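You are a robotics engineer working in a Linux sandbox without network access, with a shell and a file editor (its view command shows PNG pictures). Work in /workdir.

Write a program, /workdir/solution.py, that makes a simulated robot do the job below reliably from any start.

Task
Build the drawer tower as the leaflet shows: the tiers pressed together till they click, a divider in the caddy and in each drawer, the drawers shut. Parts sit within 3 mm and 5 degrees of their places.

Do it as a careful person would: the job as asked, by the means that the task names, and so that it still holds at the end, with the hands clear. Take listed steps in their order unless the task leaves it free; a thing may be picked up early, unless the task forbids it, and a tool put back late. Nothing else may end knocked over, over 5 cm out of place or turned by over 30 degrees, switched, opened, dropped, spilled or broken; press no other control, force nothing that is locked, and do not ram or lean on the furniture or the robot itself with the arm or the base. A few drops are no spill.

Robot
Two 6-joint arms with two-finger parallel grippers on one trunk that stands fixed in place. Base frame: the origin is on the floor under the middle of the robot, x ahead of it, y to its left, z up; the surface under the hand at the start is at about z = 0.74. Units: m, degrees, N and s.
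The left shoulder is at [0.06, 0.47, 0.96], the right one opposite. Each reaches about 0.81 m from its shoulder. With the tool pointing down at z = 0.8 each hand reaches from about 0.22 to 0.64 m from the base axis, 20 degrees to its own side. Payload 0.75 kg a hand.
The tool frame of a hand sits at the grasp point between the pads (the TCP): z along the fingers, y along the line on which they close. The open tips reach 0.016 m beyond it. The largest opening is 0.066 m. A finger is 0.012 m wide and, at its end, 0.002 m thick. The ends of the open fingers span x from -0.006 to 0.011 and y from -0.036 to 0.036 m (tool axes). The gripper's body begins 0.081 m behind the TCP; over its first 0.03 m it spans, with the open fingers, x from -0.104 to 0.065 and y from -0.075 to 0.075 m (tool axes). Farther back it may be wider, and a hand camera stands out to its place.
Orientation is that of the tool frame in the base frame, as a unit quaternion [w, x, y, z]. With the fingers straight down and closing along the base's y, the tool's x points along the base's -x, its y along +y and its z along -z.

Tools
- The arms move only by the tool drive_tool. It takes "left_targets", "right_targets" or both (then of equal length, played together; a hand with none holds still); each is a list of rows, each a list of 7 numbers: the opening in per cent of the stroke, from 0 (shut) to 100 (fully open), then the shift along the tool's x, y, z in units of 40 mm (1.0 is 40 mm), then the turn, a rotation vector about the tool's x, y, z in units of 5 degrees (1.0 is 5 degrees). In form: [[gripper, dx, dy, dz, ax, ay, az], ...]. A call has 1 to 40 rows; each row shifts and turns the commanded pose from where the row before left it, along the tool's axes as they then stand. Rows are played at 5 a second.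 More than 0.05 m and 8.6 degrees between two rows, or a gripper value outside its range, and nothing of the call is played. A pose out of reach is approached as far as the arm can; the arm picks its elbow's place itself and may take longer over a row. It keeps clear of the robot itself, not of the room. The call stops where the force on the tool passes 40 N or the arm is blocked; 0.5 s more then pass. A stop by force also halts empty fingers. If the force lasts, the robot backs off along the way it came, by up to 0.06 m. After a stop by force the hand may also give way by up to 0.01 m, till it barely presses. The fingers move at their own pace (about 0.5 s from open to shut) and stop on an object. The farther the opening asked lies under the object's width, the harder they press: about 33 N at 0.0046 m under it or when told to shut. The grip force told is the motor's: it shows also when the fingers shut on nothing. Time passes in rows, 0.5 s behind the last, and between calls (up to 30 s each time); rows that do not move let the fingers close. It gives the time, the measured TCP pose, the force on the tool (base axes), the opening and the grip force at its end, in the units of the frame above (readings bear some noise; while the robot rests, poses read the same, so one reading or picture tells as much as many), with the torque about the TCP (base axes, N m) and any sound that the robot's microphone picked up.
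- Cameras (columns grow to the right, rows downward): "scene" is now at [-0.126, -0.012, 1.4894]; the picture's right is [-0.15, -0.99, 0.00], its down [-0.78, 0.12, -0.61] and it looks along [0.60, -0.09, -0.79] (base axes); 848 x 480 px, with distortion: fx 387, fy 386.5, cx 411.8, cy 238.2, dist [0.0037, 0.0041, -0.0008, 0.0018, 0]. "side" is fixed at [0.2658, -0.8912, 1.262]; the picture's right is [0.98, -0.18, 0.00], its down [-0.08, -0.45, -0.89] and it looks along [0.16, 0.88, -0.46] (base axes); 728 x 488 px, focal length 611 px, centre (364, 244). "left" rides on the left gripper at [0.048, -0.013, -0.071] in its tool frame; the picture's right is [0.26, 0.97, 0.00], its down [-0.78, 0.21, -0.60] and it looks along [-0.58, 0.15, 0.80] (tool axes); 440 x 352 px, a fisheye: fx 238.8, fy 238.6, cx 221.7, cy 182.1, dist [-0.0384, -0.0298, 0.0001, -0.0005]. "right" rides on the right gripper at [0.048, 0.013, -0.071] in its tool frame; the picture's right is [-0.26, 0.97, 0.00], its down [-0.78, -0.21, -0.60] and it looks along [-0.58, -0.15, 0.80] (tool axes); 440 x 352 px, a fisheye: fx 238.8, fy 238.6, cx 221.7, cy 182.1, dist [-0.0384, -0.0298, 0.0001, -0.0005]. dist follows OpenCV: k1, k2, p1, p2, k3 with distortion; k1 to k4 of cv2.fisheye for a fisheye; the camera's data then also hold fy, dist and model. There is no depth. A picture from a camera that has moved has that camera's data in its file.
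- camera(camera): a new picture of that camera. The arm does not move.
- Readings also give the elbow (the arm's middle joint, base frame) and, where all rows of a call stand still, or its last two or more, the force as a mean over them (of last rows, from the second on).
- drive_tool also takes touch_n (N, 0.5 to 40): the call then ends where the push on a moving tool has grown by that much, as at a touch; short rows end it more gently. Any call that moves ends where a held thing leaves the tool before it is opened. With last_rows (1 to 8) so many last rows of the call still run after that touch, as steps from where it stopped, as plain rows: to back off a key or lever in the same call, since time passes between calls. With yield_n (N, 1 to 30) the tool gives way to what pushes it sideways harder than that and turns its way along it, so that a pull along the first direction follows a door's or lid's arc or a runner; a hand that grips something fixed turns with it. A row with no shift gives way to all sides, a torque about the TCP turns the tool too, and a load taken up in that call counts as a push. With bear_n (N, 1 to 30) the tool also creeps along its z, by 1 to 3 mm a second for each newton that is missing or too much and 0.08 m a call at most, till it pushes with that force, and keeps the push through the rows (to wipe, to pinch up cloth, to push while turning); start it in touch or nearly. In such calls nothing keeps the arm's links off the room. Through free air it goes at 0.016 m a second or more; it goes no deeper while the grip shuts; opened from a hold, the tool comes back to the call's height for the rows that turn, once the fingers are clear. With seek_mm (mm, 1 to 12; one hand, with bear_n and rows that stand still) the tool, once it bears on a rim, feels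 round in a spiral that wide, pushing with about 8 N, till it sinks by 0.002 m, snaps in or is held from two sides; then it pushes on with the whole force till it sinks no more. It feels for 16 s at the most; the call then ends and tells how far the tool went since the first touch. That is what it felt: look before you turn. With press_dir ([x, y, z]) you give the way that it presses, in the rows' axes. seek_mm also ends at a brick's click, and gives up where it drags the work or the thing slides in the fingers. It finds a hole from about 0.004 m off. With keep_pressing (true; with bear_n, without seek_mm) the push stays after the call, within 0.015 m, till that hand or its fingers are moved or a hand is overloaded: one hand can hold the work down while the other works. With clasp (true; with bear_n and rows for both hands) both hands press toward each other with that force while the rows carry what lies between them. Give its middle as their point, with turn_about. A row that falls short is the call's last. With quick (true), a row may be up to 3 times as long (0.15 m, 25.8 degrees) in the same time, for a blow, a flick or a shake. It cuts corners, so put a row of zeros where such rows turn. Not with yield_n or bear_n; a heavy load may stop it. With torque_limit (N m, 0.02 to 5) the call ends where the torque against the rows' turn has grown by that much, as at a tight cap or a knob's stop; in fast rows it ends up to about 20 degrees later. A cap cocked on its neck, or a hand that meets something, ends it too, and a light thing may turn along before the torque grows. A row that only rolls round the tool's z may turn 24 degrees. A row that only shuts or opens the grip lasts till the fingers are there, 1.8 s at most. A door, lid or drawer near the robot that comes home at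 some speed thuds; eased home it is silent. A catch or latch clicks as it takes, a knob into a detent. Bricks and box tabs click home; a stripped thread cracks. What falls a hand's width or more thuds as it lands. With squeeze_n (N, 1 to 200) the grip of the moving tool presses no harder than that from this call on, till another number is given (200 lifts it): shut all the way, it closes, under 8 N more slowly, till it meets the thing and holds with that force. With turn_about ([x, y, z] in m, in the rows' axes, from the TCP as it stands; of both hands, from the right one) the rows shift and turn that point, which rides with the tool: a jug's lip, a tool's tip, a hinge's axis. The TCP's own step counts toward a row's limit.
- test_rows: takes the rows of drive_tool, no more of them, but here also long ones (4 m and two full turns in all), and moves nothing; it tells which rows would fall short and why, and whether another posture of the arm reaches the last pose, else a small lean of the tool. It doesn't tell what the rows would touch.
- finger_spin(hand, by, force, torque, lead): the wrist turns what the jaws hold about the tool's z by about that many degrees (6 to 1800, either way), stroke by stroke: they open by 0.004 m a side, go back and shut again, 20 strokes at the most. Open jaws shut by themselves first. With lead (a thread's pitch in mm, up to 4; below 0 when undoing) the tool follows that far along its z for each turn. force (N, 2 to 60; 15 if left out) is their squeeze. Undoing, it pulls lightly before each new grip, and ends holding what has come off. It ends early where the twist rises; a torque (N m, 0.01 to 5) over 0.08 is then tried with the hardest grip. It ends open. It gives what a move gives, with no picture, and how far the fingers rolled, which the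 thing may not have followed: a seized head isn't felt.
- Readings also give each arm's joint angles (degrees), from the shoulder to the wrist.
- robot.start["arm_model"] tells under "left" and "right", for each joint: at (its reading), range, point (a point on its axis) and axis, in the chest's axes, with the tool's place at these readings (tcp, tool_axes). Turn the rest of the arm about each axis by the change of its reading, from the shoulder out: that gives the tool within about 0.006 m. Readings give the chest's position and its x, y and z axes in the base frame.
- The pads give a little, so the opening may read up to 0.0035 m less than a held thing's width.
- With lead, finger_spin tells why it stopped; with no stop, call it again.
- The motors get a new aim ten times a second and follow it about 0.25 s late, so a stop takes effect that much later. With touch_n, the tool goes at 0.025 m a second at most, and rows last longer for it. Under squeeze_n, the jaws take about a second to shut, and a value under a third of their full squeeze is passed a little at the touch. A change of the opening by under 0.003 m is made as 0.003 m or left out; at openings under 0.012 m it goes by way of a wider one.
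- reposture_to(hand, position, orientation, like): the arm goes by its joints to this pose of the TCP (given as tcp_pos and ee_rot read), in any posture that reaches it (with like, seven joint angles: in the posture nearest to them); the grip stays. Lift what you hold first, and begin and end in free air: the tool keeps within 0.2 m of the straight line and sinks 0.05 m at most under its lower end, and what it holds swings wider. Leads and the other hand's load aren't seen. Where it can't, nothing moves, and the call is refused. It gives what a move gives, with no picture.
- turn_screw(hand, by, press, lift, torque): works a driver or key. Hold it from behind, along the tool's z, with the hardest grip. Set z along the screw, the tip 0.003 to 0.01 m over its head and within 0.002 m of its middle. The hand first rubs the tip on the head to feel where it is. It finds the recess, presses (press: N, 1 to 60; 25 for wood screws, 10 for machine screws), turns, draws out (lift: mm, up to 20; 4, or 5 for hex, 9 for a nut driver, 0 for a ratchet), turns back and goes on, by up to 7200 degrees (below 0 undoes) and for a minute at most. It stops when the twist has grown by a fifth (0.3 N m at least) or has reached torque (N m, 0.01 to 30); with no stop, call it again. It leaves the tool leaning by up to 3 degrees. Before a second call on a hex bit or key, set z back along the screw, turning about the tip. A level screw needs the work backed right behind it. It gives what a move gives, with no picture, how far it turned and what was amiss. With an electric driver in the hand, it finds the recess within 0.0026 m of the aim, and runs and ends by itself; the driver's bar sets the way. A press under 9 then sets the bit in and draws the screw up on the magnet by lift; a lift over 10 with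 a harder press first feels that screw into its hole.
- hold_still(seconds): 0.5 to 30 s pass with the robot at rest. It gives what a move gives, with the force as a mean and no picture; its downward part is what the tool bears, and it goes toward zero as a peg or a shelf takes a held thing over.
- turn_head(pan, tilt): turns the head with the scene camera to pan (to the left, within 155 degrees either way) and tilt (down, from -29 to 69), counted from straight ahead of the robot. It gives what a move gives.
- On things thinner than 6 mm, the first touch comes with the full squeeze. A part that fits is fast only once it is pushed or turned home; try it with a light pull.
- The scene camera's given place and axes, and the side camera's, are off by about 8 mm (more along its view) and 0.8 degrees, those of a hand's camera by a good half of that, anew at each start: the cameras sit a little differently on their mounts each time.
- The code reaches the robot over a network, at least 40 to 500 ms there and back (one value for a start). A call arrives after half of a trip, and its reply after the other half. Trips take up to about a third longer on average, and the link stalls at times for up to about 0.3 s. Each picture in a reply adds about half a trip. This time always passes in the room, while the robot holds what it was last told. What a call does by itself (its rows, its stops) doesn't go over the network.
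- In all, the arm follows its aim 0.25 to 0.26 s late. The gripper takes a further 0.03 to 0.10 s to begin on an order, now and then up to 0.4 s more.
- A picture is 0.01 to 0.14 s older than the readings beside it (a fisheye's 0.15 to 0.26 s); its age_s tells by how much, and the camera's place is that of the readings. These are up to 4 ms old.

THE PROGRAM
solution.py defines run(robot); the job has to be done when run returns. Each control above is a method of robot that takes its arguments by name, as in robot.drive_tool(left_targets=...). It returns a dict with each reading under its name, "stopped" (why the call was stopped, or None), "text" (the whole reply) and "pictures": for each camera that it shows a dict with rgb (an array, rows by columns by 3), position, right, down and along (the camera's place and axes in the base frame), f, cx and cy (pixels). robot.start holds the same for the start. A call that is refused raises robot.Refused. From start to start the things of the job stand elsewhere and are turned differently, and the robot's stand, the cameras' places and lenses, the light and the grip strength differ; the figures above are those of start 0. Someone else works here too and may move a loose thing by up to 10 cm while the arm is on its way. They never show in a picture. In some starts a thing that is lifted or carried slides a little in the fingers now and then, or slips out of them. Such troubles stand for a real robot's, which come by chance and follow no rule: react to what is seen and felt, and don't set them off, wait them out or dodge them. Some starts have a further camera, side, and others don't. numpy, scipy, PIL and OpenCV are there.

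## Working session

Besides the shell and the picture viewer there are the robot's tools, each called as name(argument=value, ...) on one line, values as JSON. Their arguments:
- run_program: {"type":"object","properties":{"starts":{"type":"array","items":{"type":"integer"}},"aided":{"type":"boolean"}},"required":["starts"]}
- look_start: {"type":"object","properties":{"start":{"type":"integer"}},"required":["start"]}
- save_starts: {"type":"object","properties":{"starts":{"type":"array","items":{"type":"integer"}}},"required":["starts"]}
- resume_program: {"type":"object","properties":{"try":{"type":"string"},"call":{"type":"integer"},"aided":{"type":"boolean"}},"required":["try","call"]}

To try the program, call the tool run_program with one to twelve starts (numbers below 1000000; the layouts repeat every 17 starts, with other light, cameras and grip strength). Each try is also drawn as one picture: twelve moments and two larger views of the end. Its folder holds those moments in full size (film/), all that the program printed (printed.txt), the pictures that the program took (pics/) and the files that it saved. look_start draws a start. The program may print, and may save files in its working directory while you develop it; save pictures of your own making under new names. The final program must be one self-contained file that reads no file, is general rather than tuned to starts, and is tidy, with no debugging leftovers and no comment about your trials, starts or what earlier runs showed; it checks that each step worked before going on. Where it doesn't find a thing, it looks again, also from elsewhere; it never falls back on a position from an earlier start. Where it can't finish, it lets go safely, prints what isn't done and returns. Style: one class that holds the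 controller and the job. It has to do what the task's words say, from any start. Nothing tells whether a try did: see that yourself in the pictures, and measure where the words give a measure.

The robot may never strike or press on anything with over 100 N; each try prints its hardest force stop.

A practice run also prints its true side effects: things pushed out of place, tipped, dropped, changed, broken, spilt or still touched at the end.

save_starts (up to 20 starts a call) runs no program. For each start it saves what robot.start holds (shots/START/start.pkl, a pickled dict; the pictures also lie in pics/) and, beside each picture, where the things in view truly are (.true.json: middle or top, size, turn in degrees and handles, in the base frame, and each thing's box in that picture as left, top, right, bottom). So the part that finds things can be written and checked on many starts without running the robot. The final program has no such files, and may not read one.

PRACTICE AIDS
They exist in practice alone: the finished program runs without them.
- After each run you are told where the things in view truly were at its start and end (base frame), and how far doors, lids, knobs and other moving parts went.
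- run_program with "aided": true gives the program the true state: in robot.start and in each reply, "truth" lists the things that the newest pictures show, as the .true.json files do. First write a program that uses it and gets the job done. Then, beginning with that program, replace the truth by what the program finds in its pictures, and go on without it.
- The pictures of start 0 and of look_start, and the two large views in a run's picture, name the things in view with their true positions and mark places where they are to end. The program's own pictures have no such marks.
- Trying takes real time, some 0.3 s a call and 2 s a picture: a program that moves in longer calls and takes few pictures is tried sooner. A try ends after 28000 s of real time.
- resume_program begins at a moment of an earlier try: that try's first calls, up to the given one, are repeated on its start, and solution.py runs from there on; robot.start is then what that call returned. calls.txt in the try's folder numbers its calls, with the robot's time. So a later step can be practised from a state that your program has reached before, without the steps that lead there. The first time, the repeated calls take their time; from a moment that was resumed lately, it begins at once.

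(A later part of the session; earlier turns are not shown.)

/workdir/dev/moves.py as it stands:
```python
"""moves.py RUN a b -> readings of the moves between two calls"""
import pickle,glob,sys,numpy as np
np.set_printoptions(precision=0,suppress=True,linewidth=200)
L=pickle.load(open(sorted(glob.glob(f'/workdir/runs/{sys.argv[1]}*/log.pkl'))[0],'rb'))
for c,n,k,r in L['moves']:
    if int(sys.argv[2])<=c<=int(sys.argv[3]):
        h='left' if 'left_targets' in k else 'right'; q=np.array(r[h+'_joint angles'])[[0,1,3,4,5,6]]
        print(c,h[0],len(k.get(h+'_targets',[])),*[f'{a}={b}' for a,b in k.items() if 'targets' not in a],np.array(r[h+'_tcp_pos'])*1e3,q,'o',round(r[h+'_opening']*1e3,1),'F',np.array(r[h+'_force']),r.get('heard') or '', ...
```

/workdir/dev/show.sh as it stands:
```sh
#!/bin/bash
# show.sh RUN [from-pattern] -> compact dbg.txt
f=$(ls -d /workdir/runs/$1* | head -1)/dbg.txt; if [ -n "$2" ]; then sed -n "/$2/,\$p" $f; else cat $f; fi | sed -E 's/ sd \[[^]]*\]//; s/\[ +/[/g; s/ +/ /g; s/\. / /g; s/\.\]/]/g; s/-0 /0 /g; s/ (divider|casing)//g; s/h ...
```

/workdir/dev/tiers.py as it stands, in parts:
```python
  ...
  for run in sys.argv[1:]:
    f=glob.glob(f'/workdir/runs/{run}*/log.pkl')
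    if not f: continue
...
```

```bash
cd /workdir; for r in runs/031*; do echo $r $(ls -l --time-style=+%H:%M $r/state_0.pkl $r/log.pkl | awk '{print $6,$5}'); done; W=150 dev/show.sh 031_start0 found_tower | head -40; python dev/moves.py 031_start0 34 54
```

```text
runs/031_start0 21:01 3580093 20:54 16050
runs/031_start1 21:41 16270466 20:54 16050
runs/031_start11 21:17 8129258 20:54 16050
runs/031_start2 21:19 10420189 20:55 16050
runs/031_start3 21:51 20139430 20:54 16050
runs/031_start4 21:32 12125176 20:55 16050
== found_tower []: call 26 t 79.8
 c29 p16 f61 scene white: ok 0.81/44 s1 [-0.6 0.5 -0.1 0.3 0.2 0.5] 
 c29 p16 f62 scene caddy: ok 0.79/46 s0 [0.3 0.1 -0.6 0.2 0 0 ] T [7.4 7 -0.3] 0.3 0.5/0
 c29 p16 f63 scene pink: ok 0.76/57 s3 [0.9 0.8 -1.6 0 0.1 -0.1] T [7.8 4.2 -0.3] 0.5 0.1/0
 c29 p16 f64 scene drawer 1: ok 0.67/45 s1 [0.2 -0.2 -0.6 0.2 0.1 0.4] T [1.2 3.3 -0.6] 0.9 0.1/0
 c29 p16 f65 scene teal: ok 0.61/54 s5 [-0.1 -2.1 -0.9 -0.1 -0.1 0.1] T [3.3 2.5 -0.1] 0.9 0.1/0
 c29 p16 f66 scene drawer 2: ok 0.62/50 s1 [1.2 -1.5 -1.9 0.1 0.2 0 ] T [-1.9 3.5 -0.8] 0.8 0.1/0
 c29 p16 f67 scene drawer 3: ok 0.62/43 s0 [-0.2 -0.3 -0.7 0.1 0 0 ] T [-0.1 4.9 -0.9] 0.4 0.1/0
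- c29 pick ['white']
 c32 p17 f68 left white: ok 0.80/117 s5 [1.4 -1.2 1.5 -0.3 0.3 -0.6] T [2.9 4 0 ] 1.0 0.1/0
 c34 p18 f69 left white: ok 0.68/167 0.68/167 s3 [0.1 -1 0.5 0 -0.1 -0.1] T [2.4 4.7 0.1] 1.0 0.0/0
- c43 put ['white']
 !! 44 ['stopped in row 1 (left hand): the held thing left the tool; the commanded pose is now the measured one']
Trouble: the white has slipped out of the fingers.
== get_clear: call 44 t 120.7
 c46 p19 f71 scene caddy: ok 0.79/46 s0 [0 0.1 0 0.1 0 0 ] T [7.7 4.7 0.4] 0.1 0.5/0
 c46 p19 f72 scene pink: ok 0.77/57 s1 [0.3 0.1 -0.5 0 0.1 0 ] T [7.9 3.1 -0.3] 0.4 0.2/0
 c46 p19 f73 scene drawer 1: ok 0.68/44 s0 [0.1 -0.1 -0.2 0.1 0 0.1] T [2.1 3.3 -0.6] 1.1 0.1/0
 c46 p19 f74 scene teal: ok 0.61/54 s1 [0 -0.5 -0.5 0 -0.1 0.1] T [4 1.6 0 ] 0.9 0.1/0
 c46 p19 f75 scene drawer 2: ok 0.63/50 s1 [0.5 -0.7 -1 0 0.1 0 ] T [-0.6 4 -0.8] 0.9 0.1/0
 c46 p19 f76 scene drawer 3: ok 0.63/43 s0 [-0.1 0 -0.2 0 0 0 ] T [1.1 5.3 -0.9] 0.3 0.1/0
- c46 find ['white']
- c47 inspect ['white']
 lead white 0.14 
 c49 p21 f83 right white: ok 0.79/124 s1 [1 -0.5 0.9 -0.2 0.2 -0.9] T [2.6 4.2 -1.1] 0.8 0.1/0
- c49 pick ['white']
 !! 50 ['left hand out of reach, approached as far as the arm can: row 31 (row 31: the arm would meet the other arm; short by 0.014 m and 0.0 degrees)
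 !! 51 ['left hand out of reach, approached as far as the arm can: row 1 (row 1: the arm would meet the other arm; short by 0.016 m and 0.0 degrees)']
 !! 52 ['left hand out of reach, approached as far as the arm can: row 1 (row 1: the arm would meet the other arm; short by 0.017 m and 0.0 degrees)']
Trouble: the left arm does not arrive.
== get_clear: call 52 t 151.7
 c55 p22 f84 scene caddy: ok 0.79/46 s0 [-0.1 0 0.1 0 0 0 ] T [7.8 4.4 0.6] 0.1 0.5/0
 c55 p22 f85 scene pink: ok 0.77/57 s0 [0.1 0 -0.2 0 0.1 0 ] T [7.9 2.8 -0.3] 0.5 0.3/0
 c55 p22 f86 scene drawer 1: ok 0.68/44 s0 [0.1 -0.1 -0.2 0 0 0 ] T [2.2 3.7 -0.7] 1.1 0.1/0
 c55 p22 f87 scene teal: ok 0.61/54 s2 [0 -0.3 -0.4 0 -0.1 0 ] T [4.2 1.4 -0.2] 0.9 0.1/0
 c55 p22 f88 scene drawer 2: ok 0.63/50 s0 [0.3 -0.5 -0.6 0 0.1 0 ] T [-0.4 4.6 -0.9] 0.9 0.1/0
 c55 p22 f89 scene drawer 3: ok 0.62/43 s0 [-0.1 -0.1 -0.1 0 0 0 ] T [1.3 5.9 -1 ] 0.3 0.0/0
- c55 find ['white']
- c56 inspect ['white']
 lead white 0.13 
35 l 2 [458.  16. 827.] [51. 55. 47. -6. 70. 43.] o 28.1 F [-4.  6.  2.]  
36 l 3 [460.  15. 809.] [50. 57. 47. -6. 68. 42.] o 28.1 F [-2.  1.  4.]  
37 l 1 [461.  20. 802.] [50. 58. 47. -7. 68. 43.] o 28.1 F [-15.  18.   2.]  
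38 l 1 [462.  18. 802.] [50. 58. 46. -7. 68. 43.] o 28.1 F [-8.  8.  2.]  
39 l 1 [464.  16. 802.] [50. 58. 46. -7. 67. 43.] o 28.1 F [ 0. -2.  4.]  
40 l 1 [462.  17. 799.] [50. 58. 47. -7. 67. 43.] o 28.1 F [ 3. -4.  3.]  
41 l 1 squeeze_n=200 [462.  17. 798.] [50. 58. 47. -7. 67. 43.] o 2.4 F [-12.  13.   3.]  
42 l 7 [459.  22. 806.] [50. 57. 46. -7. 70. 42.] o 2.4 F [ 1. -3. -9.]  
43 l 5 [458.  20. 846.] [51. 54. 44. -7. 74. 42.] o 7.3 F [ 12. -14.  -4.]  
44 l 19 [457.  20. 847.] [51. 54. 44. -7. 75. 40.] o 0.0 F [-8.  9. -2.]  stopped in row 1 (left hand): 
45 l 36 [ 324.  442. 1083.] [  6. -28. 114.  -0.  78.   7.] o 0.0 F [ 8. -2.  5.]  
48 r 36 [401.  -5. 894.] [ 62.  48.  50. -24.  79.  61.] o 65.9 F [ -7. -16.  -0.]  
50 l 34 [476.  85. 904.] [45. 41. 58. -6. 73. 39.] o 58.6 F [-12.  12.  -1.]  
51 l 4 [477.  85. 903.] [45. 41. 58. -6. 73. 39.] o 65.6 F [-13.  14.  -2.]  
52 l 4 [477.  85. 903.] [45. 41. 58. -6. 73. 39.] o 65.6 F [-14.  13.  -1.]  
53 r 37 [ 331. -444. 1078.] [  6. -27. 114.   0.  77.   5.] o 65.9 F [6. 2. 5.]  
54 l 30 [ 328.  439. 1083.] [  8. -27. 113.  -1.  79.   7.] o 65.6 F [ 8. -1.  4.]  
```

View /workdir/runs/031_start3/film.png

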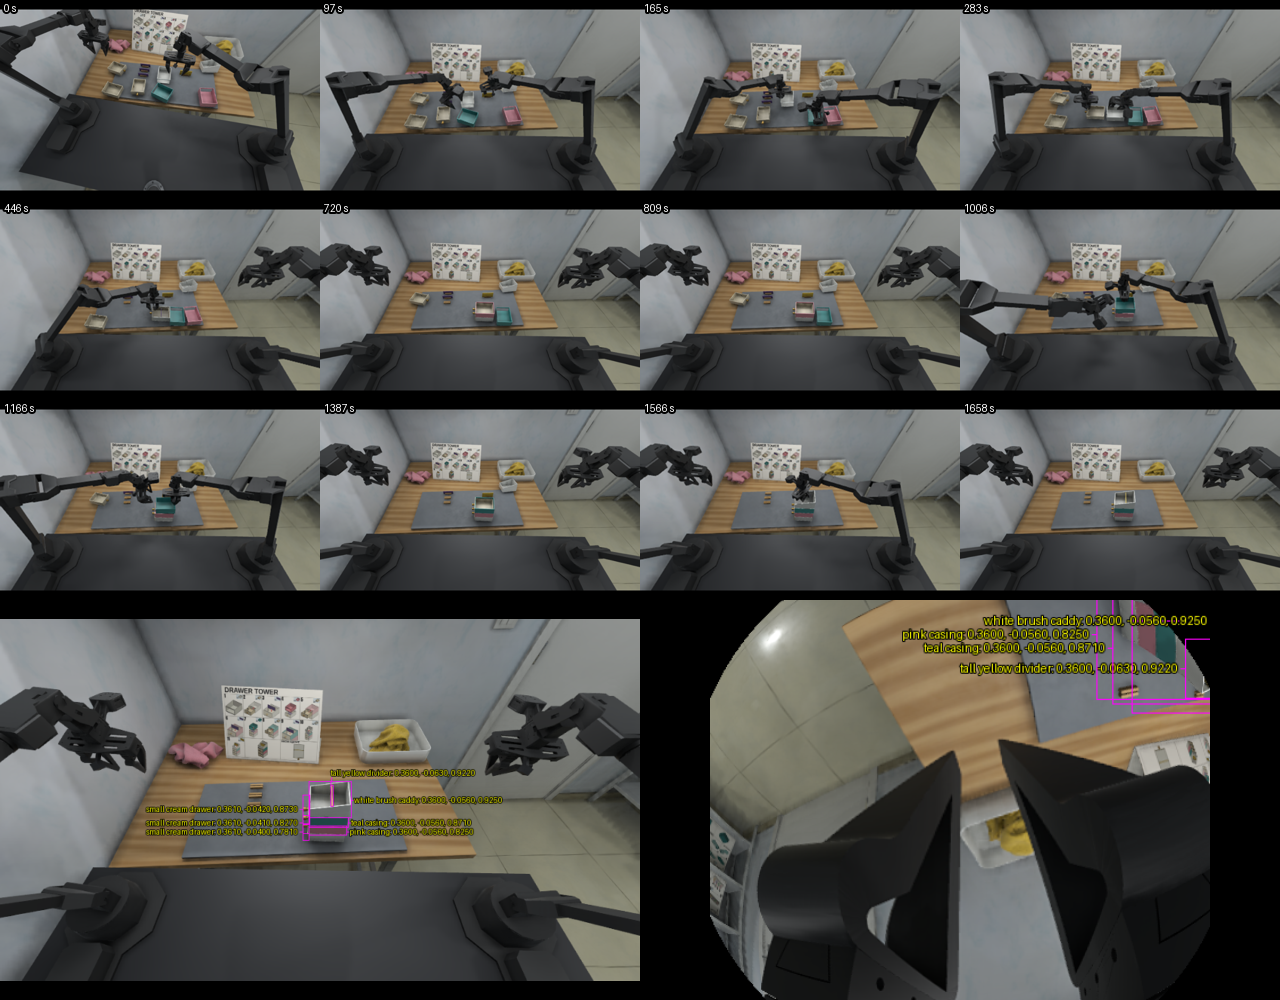

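```bash
cd /workdir && grep -c "would meet" runs/031*/dbg.txt; grep -h ">>> press" runs/031*/dbg.txt | cut -c1-80; python dev/tiers.py 031_start1 031_start3 031_start4 031_start2 031_start11 | cut -c5-130; for r in 1 3; do W=150 dev/show.sh 031_start$r | grep -B1 "sits on the rim" | grep -v -E '^(--|Trou)'; done
```

```text
runs/031_start0/dbg.txt:12
runs/031_start1/dbg.txt:0
runs/031_start11/dbg.txt:0
runs/031_start2/dbg.txt:0
runs/031_start3/dbg.txt:0
runs/031_start4/dbg.txt:0
>>> press 19.42158809625882 [4.1, 6.3, 23.7] [-1.32  0.86 -1.96  0.23 -0.67  0.1
>>> press 23.63224619118975 [4.3, 5.8, 33.6] [-2.21 -0.02 -5.31  0.44 -0.58 -0.0
>>> press 15.0 [4.4, 8.7, 21.4] [-0.7   0.96 -2.06  0.19 -0.56 -0.17]
>>> press 15.0 [6.5, 7.6, 19.3] [ 0.26  0.67 -1.65  0.14  0.31 -0.23]
>>> press 23.383594009318593 [-4.8, -9.2, 22.8] [-0.32 -1.33  0.12 -1.14  0.18  
>>> press 15.0 [-1.8, -5.2, 20.1] [ 0.54 -0.78 -0.6  -0.77  0.01  0.39]
>>> press 17.961356266952897 [-0.4, -1.8, 20.4] [ 0.68 -0.76  0.   -0.99 -0.09  
>>> press 20.0 [-1.5, -4.9, 22.1] [-0.5  -0.37  0.04 -1.05 -0.25  0.2 ]
>>> press 14.218247638526528 [-0.6, -0.7, 18.7] [ 0.41 -0.62 -1.01 -0.28  0.25 -
>>> press 19.280280408850523 [0.0, -1.5, 21.8] [ 0.75 -1.33 -0.24  0.31  0.09 -0
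start1 p 54 pink [ 0. -0. 57.] yaw -1 tilt 3 foot [0.806, 0.864] at [0.415, -0.003]
start1 p 55 pink [ 0. -0. 48.] yaw 0 tilt 0 foot [0.8, 0.851] at [0.417, 0.003]
start3 p 67 pink [-1.  2. 58.] yaw 0 tilt 4 foot [0.806, 0.866] at [0.356, -0.039]
start3 p 68 pink [ 0. -0. 48.] yaw 0 tilt 0 foot [0.8, 0.851] at [0.357, -0.037]
start3 p 129 teal [-1.1  6.  54. ] yaw -1 tilt 4 foot [0.85, 0.909] at [0.357, -0.064]
start3 p 130 teal [-0.1  3.  48. ] yaw 0 tilt 3 foot [0.845, 0.901] at [0.357, -0.059]
start3 p 139 teal [ 0.9  3.  56. ] yaw -359 tilt 2 foot [0.853, 0.909] at [0.357, -0.059]
start3 p 140 teal [-0.1  6.  57. ] yaw -359 tilt 3 foot [0.853, 0.91] at [0.357, -0.059]
start3 p 142 teal [-1. -2. 51.] yaw -1 tilt 10 foot [0.838, 0.913] at [0.356, -0.058]
start3 p 151 teal [-0.  2. 48.] yaw 1 tilt 2 foot [0.845, 0.901] at [0.358, -0.055]
start3 p 160 teal [-0.1  4.  56. ] yaw 0 tilt 4 foot [0.851, 0.911] at [0.358, -0.057]
start3 p 161 teal [ 0. -0. 47.] yaw -1 tilt 0 foot [0.846, 0.897] at [0.359, -0.055]
start3 p 197 caddy [ 0. -0. 55.] yaw 0 tilt 0 foot [0.892, 0.959] at [0.36, -0.057]
start4 p 63 pink [-0.  1. 57.] yaw 0 tilt 3 foot [0.806, 0.864] at [0.42, -0.04]
start4 p 64 pink [-1.2  7.  56. ] yaw 0 tilt 3 foot [0.804, 0.863] at [0.421, -0.039]
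start4 p 65 pink [-0.1  2.  58. ] yaw 0 tilt 3 foot [0.807, 0.865] at [0.421, -0.039]
start4 p 66 pink [ 0. -0. 48.] yaw 0 tilt 0 foot [0.8, 0.851] at [0.422, -0.035]
start4 p 100 teal [-0.  1. 57.] yaw 0 tilt 3 foot [0.853, 0.911] at [0.424, -0.04]
start4 p 101 teal [ 0. -0. 47.] yaw 0 tilt 0 foot [0.846, 0.897] at [0.426, -0.036]
start2 p 69 pink [-0.2  1.  48. ] yaw 0 tilt 0 foot [0.8, 0.851] at [0.372, -0.038]
start11 p 54 pink [ 0. -0. 57.] yaw -1 tilt 3 foot [0.806, 0.864] at [0.415, -0.003]
start11 p 55 pink [ 0. -0. 48.] yaw 0 tilt 0 foot [0.8, 0.851] at [0.417, 0.003]
 c354 p90 f212 left teal: ok 0.71/109 0.71/109 s5 [-0.7 -6.8 2.2 -2.1 0.3 0 ] T [-1.3 -0.5 -0.1] 0.1 2.2/3
 c396 p100 f230 left teal: ok 0.71/127 0.71/128 s6 [1 -7.4 2.5 -2.7 -0.4 -0.2] T [-1.3 3.2 1.2] 1.3 2.6/3
 c500 p130 f316 left teal: ok 0.70/93 0.70/93 s6 [1.1 -3.1 4.4 2.7 0 1.1] T [3.3 4.9 2.6] 1.0 2.7/3
 c553 p142 f338 left teal: ok 0.62/127 0.62/127 s25 [-2.4 -4.4 4.8 -4.7 7.2 -1.4] T [2.7 1.2 -1.1] 0.6 8.6/10
 c591 p151 f356 left teal: ok 0.71/102 0.72/101 s4 [-2.1 -2.2 3.3 2.8 -0.3 0.8] T [7.6 5.6 2 ] -0.2 2.5/2
```

```bash
cd /workdir && for r in "2 pink" "11 pink" "4 teal" "1 teal"; do set -- $r; echo "#### $1"; W=140 dev/show.sh 031_start$1 "add_divider \['$2" | grep -v scene | head -14; done; echo; W=140 dev/show.sh 031_start3 "add_divider \['pink" | grep -v scene | head -8; python dev/moves.py 031_start3 343 354
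```

```text
#### 2
== add_divider ['pink']: call 327 t 581.5
- c329 fit_divider ['drawer 3']
- c329 pick ['purple 2']
 c331 p85 f217 left purple 2: ok 0.70/21 s1 [-0.3 1.1 -1.8 0.3 -0.1 0.8] T [4.6 2.7 0.3] 1.0 0.1/0
 c333 p86 f218 left purple 2: ok 0.55/18 s0 [-0.3 0.1 0 0.1 0 -0.2] T [4.7 2.6 0.3] 0.9 0.0/0
 c343 p87 f219 left purple 2: NO 0.28/25 s0 [0 0 0 0 0 0] T [13.3 38.6 0.4] 0.9 0.0/0
Trouble: the purple 2 is not where it should be.
== get_clear: call 343 t 616.0
- c345 find ['white']
- c345 inspect ['white']
 c347 p89 f223 right white: ok 0.64/162 0.64/162 s6 [0.5 2.7 -1.1 0.6 0.1 0 ] T [3.1 2.5 0.7] -0.4 0.1/0
- c347 inspect ['purple 2']
 c350 p90 f225 left purple 2: NO 0.21/26 s0 [0 0 0 0 0 0] T [13.2 38.5 0.3] 0.9 0.0/0
 c350 p90 f226 left purple 3: ok 0.74/17 s0 [0.3 0.7 -0.3 0.1 0 0 ] T [5.3 2.2 0.4] 0.3 0.1/0
#### 11
== add_divider ['pink']: call 262 t 561.2
- c264 fit_divider ['drawer 3']
- c264 pick ['purple 2']
 c267 p67 f181 left purple 2: ok 0.62/22 s0 [-0.3 1.6 -2.5 0.4 -0.1 0.3] T [-2.6 1 -1 ] 0.3 0.2/0
 c269 p68 f182 left purple 2: ok 0.61/26 s1 [-0.6 0.6 -0.3 0.1 0 -0.2] T [-2.7 1.1 -1 ] 0.2 0.1/0
 c278 p69 f183 left purple 2: NO 0.21/28 s0 [0 0 0 0 0 0] T [7.1 35.3 -1 ] 0.2 0.1/0
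Trouble: the purple 2 is not where it should be.
== get_clear: call 278 t 597.3
- c280 find ['white']
- c280 inspect ['white']
 c282 p71 f187 left white: ok 0.68/149 0.68/149 s3 [0.1 -0.4 1.4 -0.1 -0.1 0.8] T [-4.5 0.3 -0.7] -0.0 0.2/0
- c282 inspect ['purple 2']
 c284 p72 f189 left purple 2: NO 0.23/26 s0 [0 0 0 0 0 0] T [7.3 35.3 -1 ] 0.1 0.1/0
 c284 p72 f190 left purple 3: ok 0.55/22 s1 [1.9 1.8 -2 0 -0.1 -0.2] T [0 -0.8 -1 ] -0.5 0.3/0
#### 4
== add_divider ['teal']: call 476 t 952.5
- c478 fit_divider ['drawer 1']
- c478 pick ['purple 3']
 c481 p113 f280 left purple 3: ok 0.65/24 s1 [1.2 1.7 -2.5 0.2 -0.1 0.2] T [3.7 0.2 -0.2] -0.1 0.2/0
 c483 p114 f281 left purple 3: ok 0.67/29 s1 [0.4 1.3 -2.6 0.1 -0.1 0.1] T [3.6 0.3 -0.2] -0.1 0.4/0
 c492 p115 f282 left purple 3: NO 0.28/29 s0 [0 0 0 0 0 0] T [7 34.3 -1.2] -0.1 0.4/0
Trouble: the purple 3 is not where it should be.
== get_clear: call 492 t 988.2
- c494 find ['white']
- c494 inspect ['white']
 c496 p117 f284 right white: ok 0.69/202 0.69/202 s3 [2.8 0.1 -0.2 0.3 0.1 0.5] T [1.4 -0.1 0 ] -0.5 0.1/0
- c496 inspect ['purple 3']
 c499 p118 f286 left purple 3: ok 0.43/26 s1 [2.3 2.9 -3.3 0.7 -0.2 -0.5] T [6.4 35.7 -1.2] -0.6 0.1/0
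- c499 fit_divider ['drawer 1']
#### 1
== add_divider ['teal']: call 711 t 1306.2
- c713 fit_divider ['drawer 2']
- c713 pick ['purple 3']
Trouble: there is no way to take the purple 3.
== get_clear: call 713 t 1314.5
- c714 find ['white']
- c714 inspect ['white']
 c716 p187 f400 right white: ok 0.77/182 s3 [1.4 0.6 -1.5 0.2 0.2 0.1] T [0.4 0.4 1.5] 0.5 0.3/0
- c716 fit_divider ['drawer 2']
- c716 pick ['purple 3']
Trouble: there is no way to take the purple 3.
== get_clear: call 716 t 1322.1
- c718 find ['white']
- c718 inspect ['white']

== add_divider ['pink']: call 341 t 680.6
- c343 fit_divider ['drawer 1']
- c343 pick ['purple 2']
 c345 p91 f239 left purple 2: ok 0.89/19 s1 [0.1 2.2 -1 0.2 -0.1 -0.2] T [4.8 4.1 0.8] 0.7 0.2/0
 c347 p92 f240 left purple 2: ok 0.75/27 s0 [1.4 0.1 -2 0.1 -0.2 0 ] T [4.9 4.3 0.8] 0.7 0.1/0
Trouble: the fingers have missed the purple 2.
== get_clear: call 353 t 708.6
- c357 find ['white']
344 l 39 [522. 172. 838.] [ 38.  64.  28. -15. 102. -46.] o 65.9 F [-19.  15.  -0.]  
346 l 7 [516. 184. 811.] [ 37.  59.  44. -14.  90. -44.] o 65.9 F [ 18. -14.  -2.]  
348 l 2 [516. 188. 800.] [ 37.  59.  46. -14.  89. -44.] o 28.0 F [-5.  3.  3.]  
349 l 3 [517. 192. 786.] [ 37.  60.  47. -15.  86. -43.] o 28.0 F [ 2. -2.  3.]  
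350 l 1 [516. 194. 781.] [ 37.  60.  48. -15.  86. -43.] o 28.0 F [ 5. -5.  3.]  
351 l 1 [516. 196. 778.] [ 37.  60.  49. -15.  85. -43.] o 28.0 F [ 5. -3.  2.]  
352 l 1 squeeze_n=200 [515. 197. 777.] [ 37.  60.  49. -16.  85. -43.] o 19.3 F [ 7. -6.  2.]  
353 l 1 squeeze_n=200 [515. 197. 775.] [ 37.  60.  50. -16.  84. -43.] o 28.3 F [ 7. -6.  2.]  
354 l 1 squeeze_n=200 [515. 197. 775.] [ 37.  60.  50. -16.  84. -43.] o 28.3 F [ 7. -5.  2.]  
```

```bash
cd /workdir && sed -i "s#pickle.load(open(sorted(glob.glob(f'/workdir/runs/{sys.argv\[1\]}\*/log.pkl'))\[0\]#pickle.load(open(sorted(glob.glob(f'/workdir/runs/{sys.argv[1]}*/log.pkl'),key=len)[0]#" dev/moves.py && sed -i "s#f=glob.glob(f'/workdir/runs/{run}\*/log.pkl')#f=sorted(glob.glob(f'/workdir/runs/{run}*/log.pkl'),key=len)#" dev/tiers.py; python dev/moves.py 031_start2 334 342; echo; python dev/moves.py 031_start11 270 277; echo; python dev/moves.py 031_start4 484 491; python dev/tiers.py 031_start1 | cut -c5-130; python dev/ov.py 031_start2 218 219 p87
```

```text
334 l 1 [576. 105. 809.] [ 30.  56.  50.  19.  57. -81.] o 19.9 F [-15.   9.   3.]  
335 l 3 [580.  96. 794.] [ 31.  59.  47.  18.  56. -81.] o 19.9 F [-16.   9.   3.]  
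336 l 1 [581.  95. 791.] [ 31.  60.  47.  18.  56. -81.] o 19.9 F [ 1. -1.  2.]  
337 l 1 [581.  94. 786.] [ 31.  60.  47.  19.  55. -81.] o 19.9 F [-17.   9.   3.]  
338 l 1 squeeze_n=5 [579.  92. 786.] [ 31.  60.  47.  19.  56. -81.] o 4.7 F [-17.  10.   3.]  
339 l 15 [581. 111. 793.] [ 29.  57.  53.  22.  53. -87.] o 3.8 F [ 16. -16.  -6.]  
340 l 1 squeeze_n=200 [593. 136. 791.] [ 27.  57.  53.  21.  53. -87.] o 19.8 F [13. -6. -5.]  
341 l 4 [583. 152. 820.] [ 26.  51.  59.  21.  54. -88.] o 19.8 F [17. -9. -5.]  
342 l 6 [589. 157. 852.] [ 25.  56.  42.  20.  73. -82.] o 65.7 F [-19.   8.  -0.]  

270 l 2 [607. 111. 815.] [ 28.  60.  42.  19.  58. -81.] o 20.1 F [-18.  10.   1.]  
271 l 3 [608. 103. 797.] [ 29.  64.  37.  19.  59. -80.] o 20.1 F [-20.  10.   2.]  
272 l 1 [610. 100. 793.] [ 29.  65.  36.  20.  59. -81.] o 20.1 F [-10.   6.   5.]  
273 l 1 squeeze_n=5 [608.  99. 790.] [ 29.  66.  36.  20.  59. -80.] o 4.1 F [-12.   7.   2.]  
274 l 15 [609. 115. 797.] [ 27.  62.  44.  23.  56. -86.] o 4.8 F [ 5. -9. -3.]  
275 l 1 squeeze_n=200 [622. 143. 795.] [ 25.  62.  44.  22.  56. -87.] o 19.4 F [ 6. -2. -2.]  
276 l 5 [614. 158. 825.] [ 24.  55.  50.  22.  57. -88.] o 19.4 F [ 20. -10.  -6.]  
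277 l 2 [609. 165. 858.] [ 24.  50.  54.  21.  58. -87.] o 66.0 F [20. -8. -4.]  

484 l 2 [645. 190. 804.] [18. 59. 49. 32. 54. 88.] o 20.4 F [-19.   5.   4.]  
485 l 3 [650. 181. 788.] [19. 63. 43. 31. 55. 89.] o 20.4 F [-20.   7.   4.]  
486 l 1 [650. 178. 785.] [19. 64. 43. 33. 55. 88.] o 20.4 F [-14.   5.   5.]  
487 l 1 squeeze_n=5 [649. 176. 784.] [19. 64. 42. 33. 55. 89.] o 4.4 F [-22.   8.   4.]  
488 l 15 [646. 195. 794.] [17. 60. 50. 36. 53. 82.] o 4.4 F [ 23. -13.  -4.]  
489 l 1 squeeze_n=200 [654. 224. 788.] [14. 60. 50. 35. 54. 82.] o 20.4 F [19. -5. -4.]  
490 l 4 [643. 242. 817.] [13. 54. 56. 35. 55. 81.] o 20.4 F [21. -4. -6.]  
491 l 2 [639. 251. 845.] [12. 50. 60. 35. 56. 80.] o 65.9 F [19. -4. -5.]  
start1 p 56 pink [ 0. -0. 48.] yaw 0 tilt 0 foot [0.8, 0.851] at [0.363, -0.028]
start1 p 90 teal [-1. -6. 48.] yaw 360 tilt 3 foot [0.845, 0.902] at [0.365, -0.036]
start1 p 100 teal [-0. -8. 48.] yaw 0 tilt 3 foot [0.845, 0.902] at [0.365, -0.036]
start1 p 111 teal [-4. -8. 51.] yaw 0 tilt 0 foot [0.85, 0.901] at [0.365, -0.036]
start1 p 121 teal [-0. -1. 47.] yaw -1 tilt 0 foot [0.846, 0.897] at [0.367, -0.031]
```

View /workdir/tmp/ov.png

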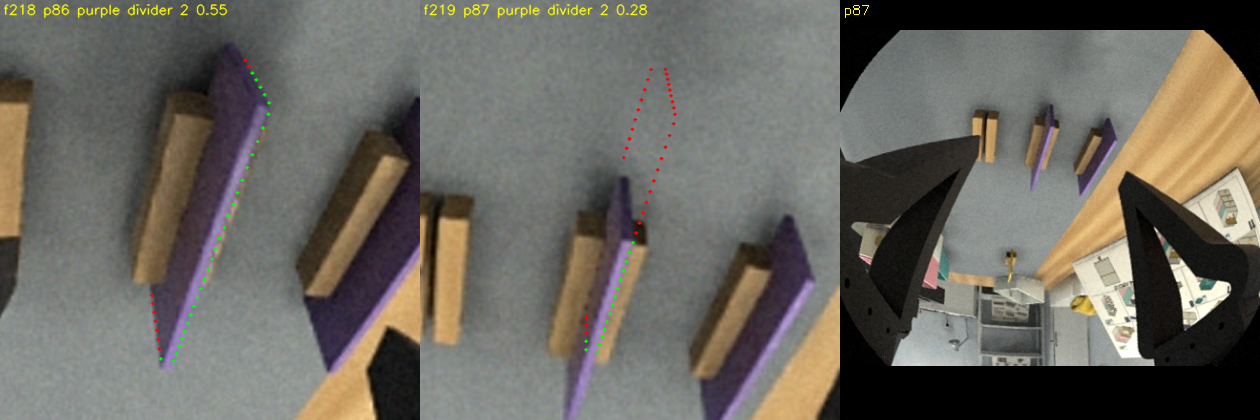

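```bash
cd /workdir && W=130 dev/show.sh 031_start1 "add_tier \['teal" | grep -E '^>|^Tr|left (teal|white)' | head -34; python dev/moves.py 031_start1 343 354
```

```text
 c336 p86 f205 left white: ok 0.73/132 s2 [-2 -2.9 -1.5 -0.5 0 0.2] T [0.1 0.7 0.3] 0.1 0.1/0
 c338 p87 f206 left teal: ok 0.63/132 0.63/132 s8 [-0.5 3.2 0.9 1.7 0.4 -0.2] T [-0.6 -1.6 0.1] 0.7 5.1/4
> c338 rel [-1.3 9.9 86.2 5.2 0.4 -0.4] off [0.8 2.2 1.1]
 c343 p88 f208 left teal: ok 0.70/113 0.70/112 s2 [0 1.2 -1.4 0.3 -0.2 -0.1] T [-0.4 -1.8 -0.6] 0.1 4.5/3
> c343 rel [0.8 4.9 68.4 4.6 -0.5 0 ] off [0.7 2.3 0.4]
 c346 p89 f210 left teal: ok 0.65/114 0.65/115 s3 [-0.2 0.2 0.2 0.1 0 0 ] T [-0.7 -2.3 0 ] -0.0 3.7/3
> c346 rel [0 2.2 59 3.8 -0.3 -0.1] off [0.9 2.9 0.9]
 c354 p90 f212 left teal: ok 0.71/109 0.71/109 s5 [-0.7 -6.8 2.2 -2.1 0.3 0 ] T [-1.3 -0.5 -0.1] 0.1 2.2/3
Trouble: the teal sits on the rim of the pink.
 c375 p96 f222 left white: ok 0.64/115 0.64/115 s9 [-1.2 1.5 -0.6 -0.3 0.7 -0.4] T [-0.6 4.7 1.1] 1.6 0.3/0
 c377 p97 f224 left teal: ok 0.69/126 0.70/127 s9 [-1.4 0.4 -5 1.5 -0.9 0.3] T [-0.1 1 -2.6] 0.6 4.8/4
> c377 rel [-2.5 4.7 82.5 4.4 -1.1 0.2] off [-0.2 3.7 -2.6]
 c384 p98 f226 left teal: ok 0.64/117 0.65/117 s2 [-0.5 0.5 -2 0.3 0 -0.1] T [-0.1 -0.1 -3.9] 0.8 4.9/4
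> c384 rel [0.2 2.7 70.1 4.7 -0.7 0.3] off [-0.2 4.8 -4 ]
 c389 p99 f228 left teal: ok 0.66/101 0.66/101 s5 [-0.3 -0.1 -2.1 -0.1 0.1 0 ] T [0.4 0.5 -4.7] 0.3 4.3/3
> c389 rel [-0.6 2.9 56.3 4.1 -0.2 -0.2] off [-0.8 4.2 -4.8]
 c396 p100 f230 left teal: ok 0.71/127 0.71/128 s6 [1 -7.4 2.5 -2.7 -0.4 -0.2] T [-1.3 3.2 1.2] 1.3 2.6/3
Trouble: the teal sits on the rim of the pink.
 c416 p106 f240 left white: ok 0.61/105 0.64/98 s16 [-3.9 4.6 4 0.4 0.4 -1.1] T [-0.3 5.5 1.6] 0.8 0.3/0
 c418 p107 f242 left teal: ok 0.62/120 0.63/118 s5 [1.6 -1.1 -6.8 0.4 -0.6 0.3] T [-1.9 1 -4.3] 0.6 3.5/4
> c418 rel [0.2 2.6 82 3.1 -0.5 -0.1] off [1.7 4.9 -5 ]
 c422 p108 f244 left teal: ok 0.61/99 0.63/101 s6 [0 -0.1 -0.5 0.3 0.1 0.1] T [-1.7 1 -3.9] 0.7 4.5/4
> c422 rel [0 2.9 70.4 4 -0.8 0 ] off [1.4 4.9 -4.7]
 c426 p109 f246 left teal: ok 0.59/95 0.61/99 s23 [3 -2.5 0.1 -0.3 0.2 0 ] T [-4 3.9 -2.6] 0.7 3.7/4
> c426 rel [2.3 0.4 58.7 3.3 -0.2 0 ] off [4.1 1.8 -3.3]
 c430 p110 f248 left teal: ok 0.59/104 0.63/106 s8 [-0.1 0.5 0.4 0.3 0.6 -0.1] T [-3.8 2.9 -3.4] 0.6 4.6/5
> c430 rel [-0.3 3.8 57.9 4.2 1 -0.2] off [3.8 2.9 -4.1]
 c440 p111 f250 left teal: ok 0.69/100 0.70/121 s2 [-2.4 -5.1 -0.1 -0.2 -0.4 0.2] T [-1.3 3.1 -3.4] 0.9 0.6/0
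>>> press 23.63224619118975 [4.3, 5.8, 33.6] [-2.21 -0.02 -5.31 0.44 -0.58 -0.03]
Trouble: the teal does not click.
 c476 p117 f260 left white: ok 0.70/81 0.70/81 s3 [-2 1.9 -0.2 0.1 0 0.2] T [-1.1 2.4 1.5] 0.6 0.0/0
 c478 p118 f262 left teal: ok 0.60/137 0.61/137 s14 [-3.5 -2.5 3.6 1.1 1.3 -0.1] T [-1.3 0.6 -0.7] -0.2 4.3/4
> c478 rel [-3.6 0.8 92.1 3.8 1.5 0.2] off [0 2 -1]
 c484 p119 f264 left teal: ok 0.65/133 0.65/133 s5 [0.3 0.7 -0.2 0.4 -0.1 0 ] T [-2.1 0 -0.7] 0.2 5.1/4
344 r 1 [370. -94. 909.] [51. 32. 73. -0. 79. 53.] o 2.3 F [1. 2. 4.]  
345 r 1 [369. -94. 903.] [51. 32. 74. -0. 77. 53.] o 2.3 F [1. 0. 2.]  
347 r 1 [368. -96. 898.] [51. 32. 75. -1. 76. 53.] o 2.3 F [3. 3. 2.]  
348 r 1 [369. -95. 900.] [51. 32. 74. -1. 77. 53.] o 2.3 F [ -8. -10.  -2.]  
349 r 3 [368. -93. 897.] [51. 31. 76. -0. 75. 52.] o 2.3 F [10. 13. -3.]  
350 r 4 [370. -91. 893.] [51. 32. 75.  0. 74. 52.] o 2.3 F [ -9. -11.   1.]  
351 r 4 [370. -89. 888.] [50. 31. 78.  2. 71. 51.] o 2.3 F [ 8. 10.  2.]  
352 r 1 squeeze_n=200 [370. -90. 888.] [50. 31. 78.  2. 71. 51.] o 16.4 F [2. 3. 1.]  
353 r 6 [369. -91. 931.] [50. 29. 73.  2. 78. 52.] o 16.4 F [ 1.  3. -6.]  
```

```bash
cd /workdir && W=130 dev/show.sh 031_start3 "add_tier \['teal" | grep -E '^>|^Tr' | head -22; python dev/moves.py 031_start3 486 500;  python dev/moves.py 031_start3 543 553
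```

```text
> c480 rel [-2.6 0.7 87.9 3 0.8 -0.1] off [1.8 -5.3 4.9]
> c485 rel [0.1 4.1 72.3 4.1 -0.2 0.2] off [1.2 -4.3 4.2]
> c489 rel [-0.7 3.3 58.7 3.6 0.2 -0.1] off [0.5 -4 4.7]
Trouble: the teal sits on the rim of the pink.
> c524 rel [1.6 4.8 90.9 3.5 -0.2 0.1] off [0.3 1 1.8]
> c530 rel [0.2 3.7 69.5 3.6 -0.2 0.4] off [0 -0.2 1.4]
> c538 rel [0.6 -0.4 57.4 1.1 -0.5 -0.2] off [-0.7 -3.5 1.4]
> c540 rel [0.4 6.1 58.4 3.8 0 0.4] off [0.3 -1 1.3]
> c542 rel [-0.1 5.8 58.9 4 0 0.3] off [-0.2 0.7 0.8]
Trouble: the teal sits on the rim of the pink.
> c575 rel [-3.6 0.1 88.8 2.7 0.5 -0.8] off [0.9 -0.4 1.8]
> c580 rel [1.1 2.5 70.3 3.3 -0.6 0.2] off [0.2 -1.4 2.2]
> c584 rel [-0.8 2.3 60.6 2.8 0.1 0 ] off [0.5 -2.4 2.6]
Trouble: the teal sits on the rim of the pink.
> c611 rel [0 4.9 88.1 4 0.4 0.2] off [0.5 1.9 0.1]
> c616 rel [0.4 3.6 72 2.8 1.1 -0.2] off [0 2.9 0 ]
> c622 rel [0.1 -2.7 62.3 2.4 0.7 0.2] off [-0.5 -2.3 3.3]
> c628 rel [-1 2.3 59.5 3.7 0.6 -0.1] off [-0.5 -2.7 3.5]
>>> press 17.961356266952897 [-0.4, -1.8, 20.4] [0.68 -0.76 0 -0.99 -0.09 0.25]
> c666 rel [-2.5 -135.9 23.6 -0.5 0.3 -1 ] off [0.3 0.6 0.5]
> c668 rel [0.5 -132.3 10.3 -1 -0.9 -0.3] off [0.2 -0.7 0.2]
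> c672 rel [-0.3 -126.8 8.2 -0.5 -0.6 0 ] off [0.6 -0.3 -0.1]
486 r 1 [408. -67. 905.] [ 52.  44.  52.  -7.  89. -37.] o 2.2 F [2. 3. 3.]  
487 r 1 [407. -67. 901.] [ 52.  44.  53.  -7.  88. -37.] o 2.2 F [3. 4. 4.]  
488 r 1 [407. -67. 897.] [ 52.  44.  54.  -7.  87. -37.] o 2.2 F [3. 3. 2.]  
490 r 1 [408. -66. 896.] [ 52.  44.  54.  -7.  86. -37.] o 2.2 F [4. 4. 5.]  
491 r 1 [408. -68. 893.] [ 52.  44.  55.  -7.  86. -37.] o 2.2 F [8. 8. 7.]  
492 r 1 [408. -68. 892.] [ 52.  44.  55.  -7.  86. -37.] o 2.2 F [8. 8. 8.]  
493 r 1 [408. -68. 892.] [ 52.  44.  55.  -7.  86. -38.] o 2.2 F [-4. -8.  4.]  
494 r 1 [408. -68. 892.] [ 51.  44.  55.  -6.  86. -38.] o 2.2 F [8. 8. 9.]  
495 r 3 [408. -68. 892.] [ 52.  43.  56.  -6.  85. -37.] o 2.2 F [14. 15.  3.]  
496 r 5 [409. -63. 892.] [ 52.  44.  55.  -7.  85. -37.] o 2.2 F [ -9. -17.  10.]  
497 r 6 [409. -62. 892.] [ 51.  42.  59.  -5.  80. -38.] o 2.2 F [ 9.  6. 15.]  
498 r 1 squeeze_n=200 [399. -56. 884.] [ 52.  42.  60.  -4.  80. -38.] o 16.5 F [-6. -8.  1.]  
499 r 6 [398. -57. 916.] [ 52.  42.  53.  -4.  88. -38.] o 16.2 F [ 1.  1. -7.]  
543 r 1 [ 365. -118.  901.] [51. 27. 82. -6. 73. 51.] o 2.2 F [-6. -8.  1.]  
544 r 1 [ 367. -118.  897.] [51. 28. 82. -6. 73. 51.] o 2.2 F [ -9. -10.  -2.]  
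545 r 1 [ 367. -120.  897.] [51. 28. 82. -6. 74. 51.] o 2.2 F [-6. -8. -4.]  
546 r 1 [ 366. -119.  899.] [51. 28. 81. -6. 74. 51.] o 2.2 F [-7. -9. -4.]  
547 r 1 [ 365. -118.  900.] [51. 28. 81. -6. 74. 51.] o 2.2 F [ -8. -10.  -3.]  
548 r 4 [ 367. -117.  895.] [51. 28. 82. -6. 72. 51.] o 2.2 F [10. 15. -2.]  
549 r 4 [ 368. -117.  892.] [51. 28. 83. -6. 71. 52.] o 2.2 F [ -8. -12.   1.]  
550 r 5 [ 367. -114.  891.] [51. 27. 85. -4. 68. 50.] o 2.2 F [9. 8. 5.]  
551 r 1 squeeze_n=200 [ 365. -113.  888.] [51. 27. 85. -4. 67. 50.] o 16.2 F [3. 4. 1.]  
552 r 6 [ 364. -114.  930.] [51. 25. 80. -3. 75. 50.] o 16.2 F [ 1.  1. -7.]  
```

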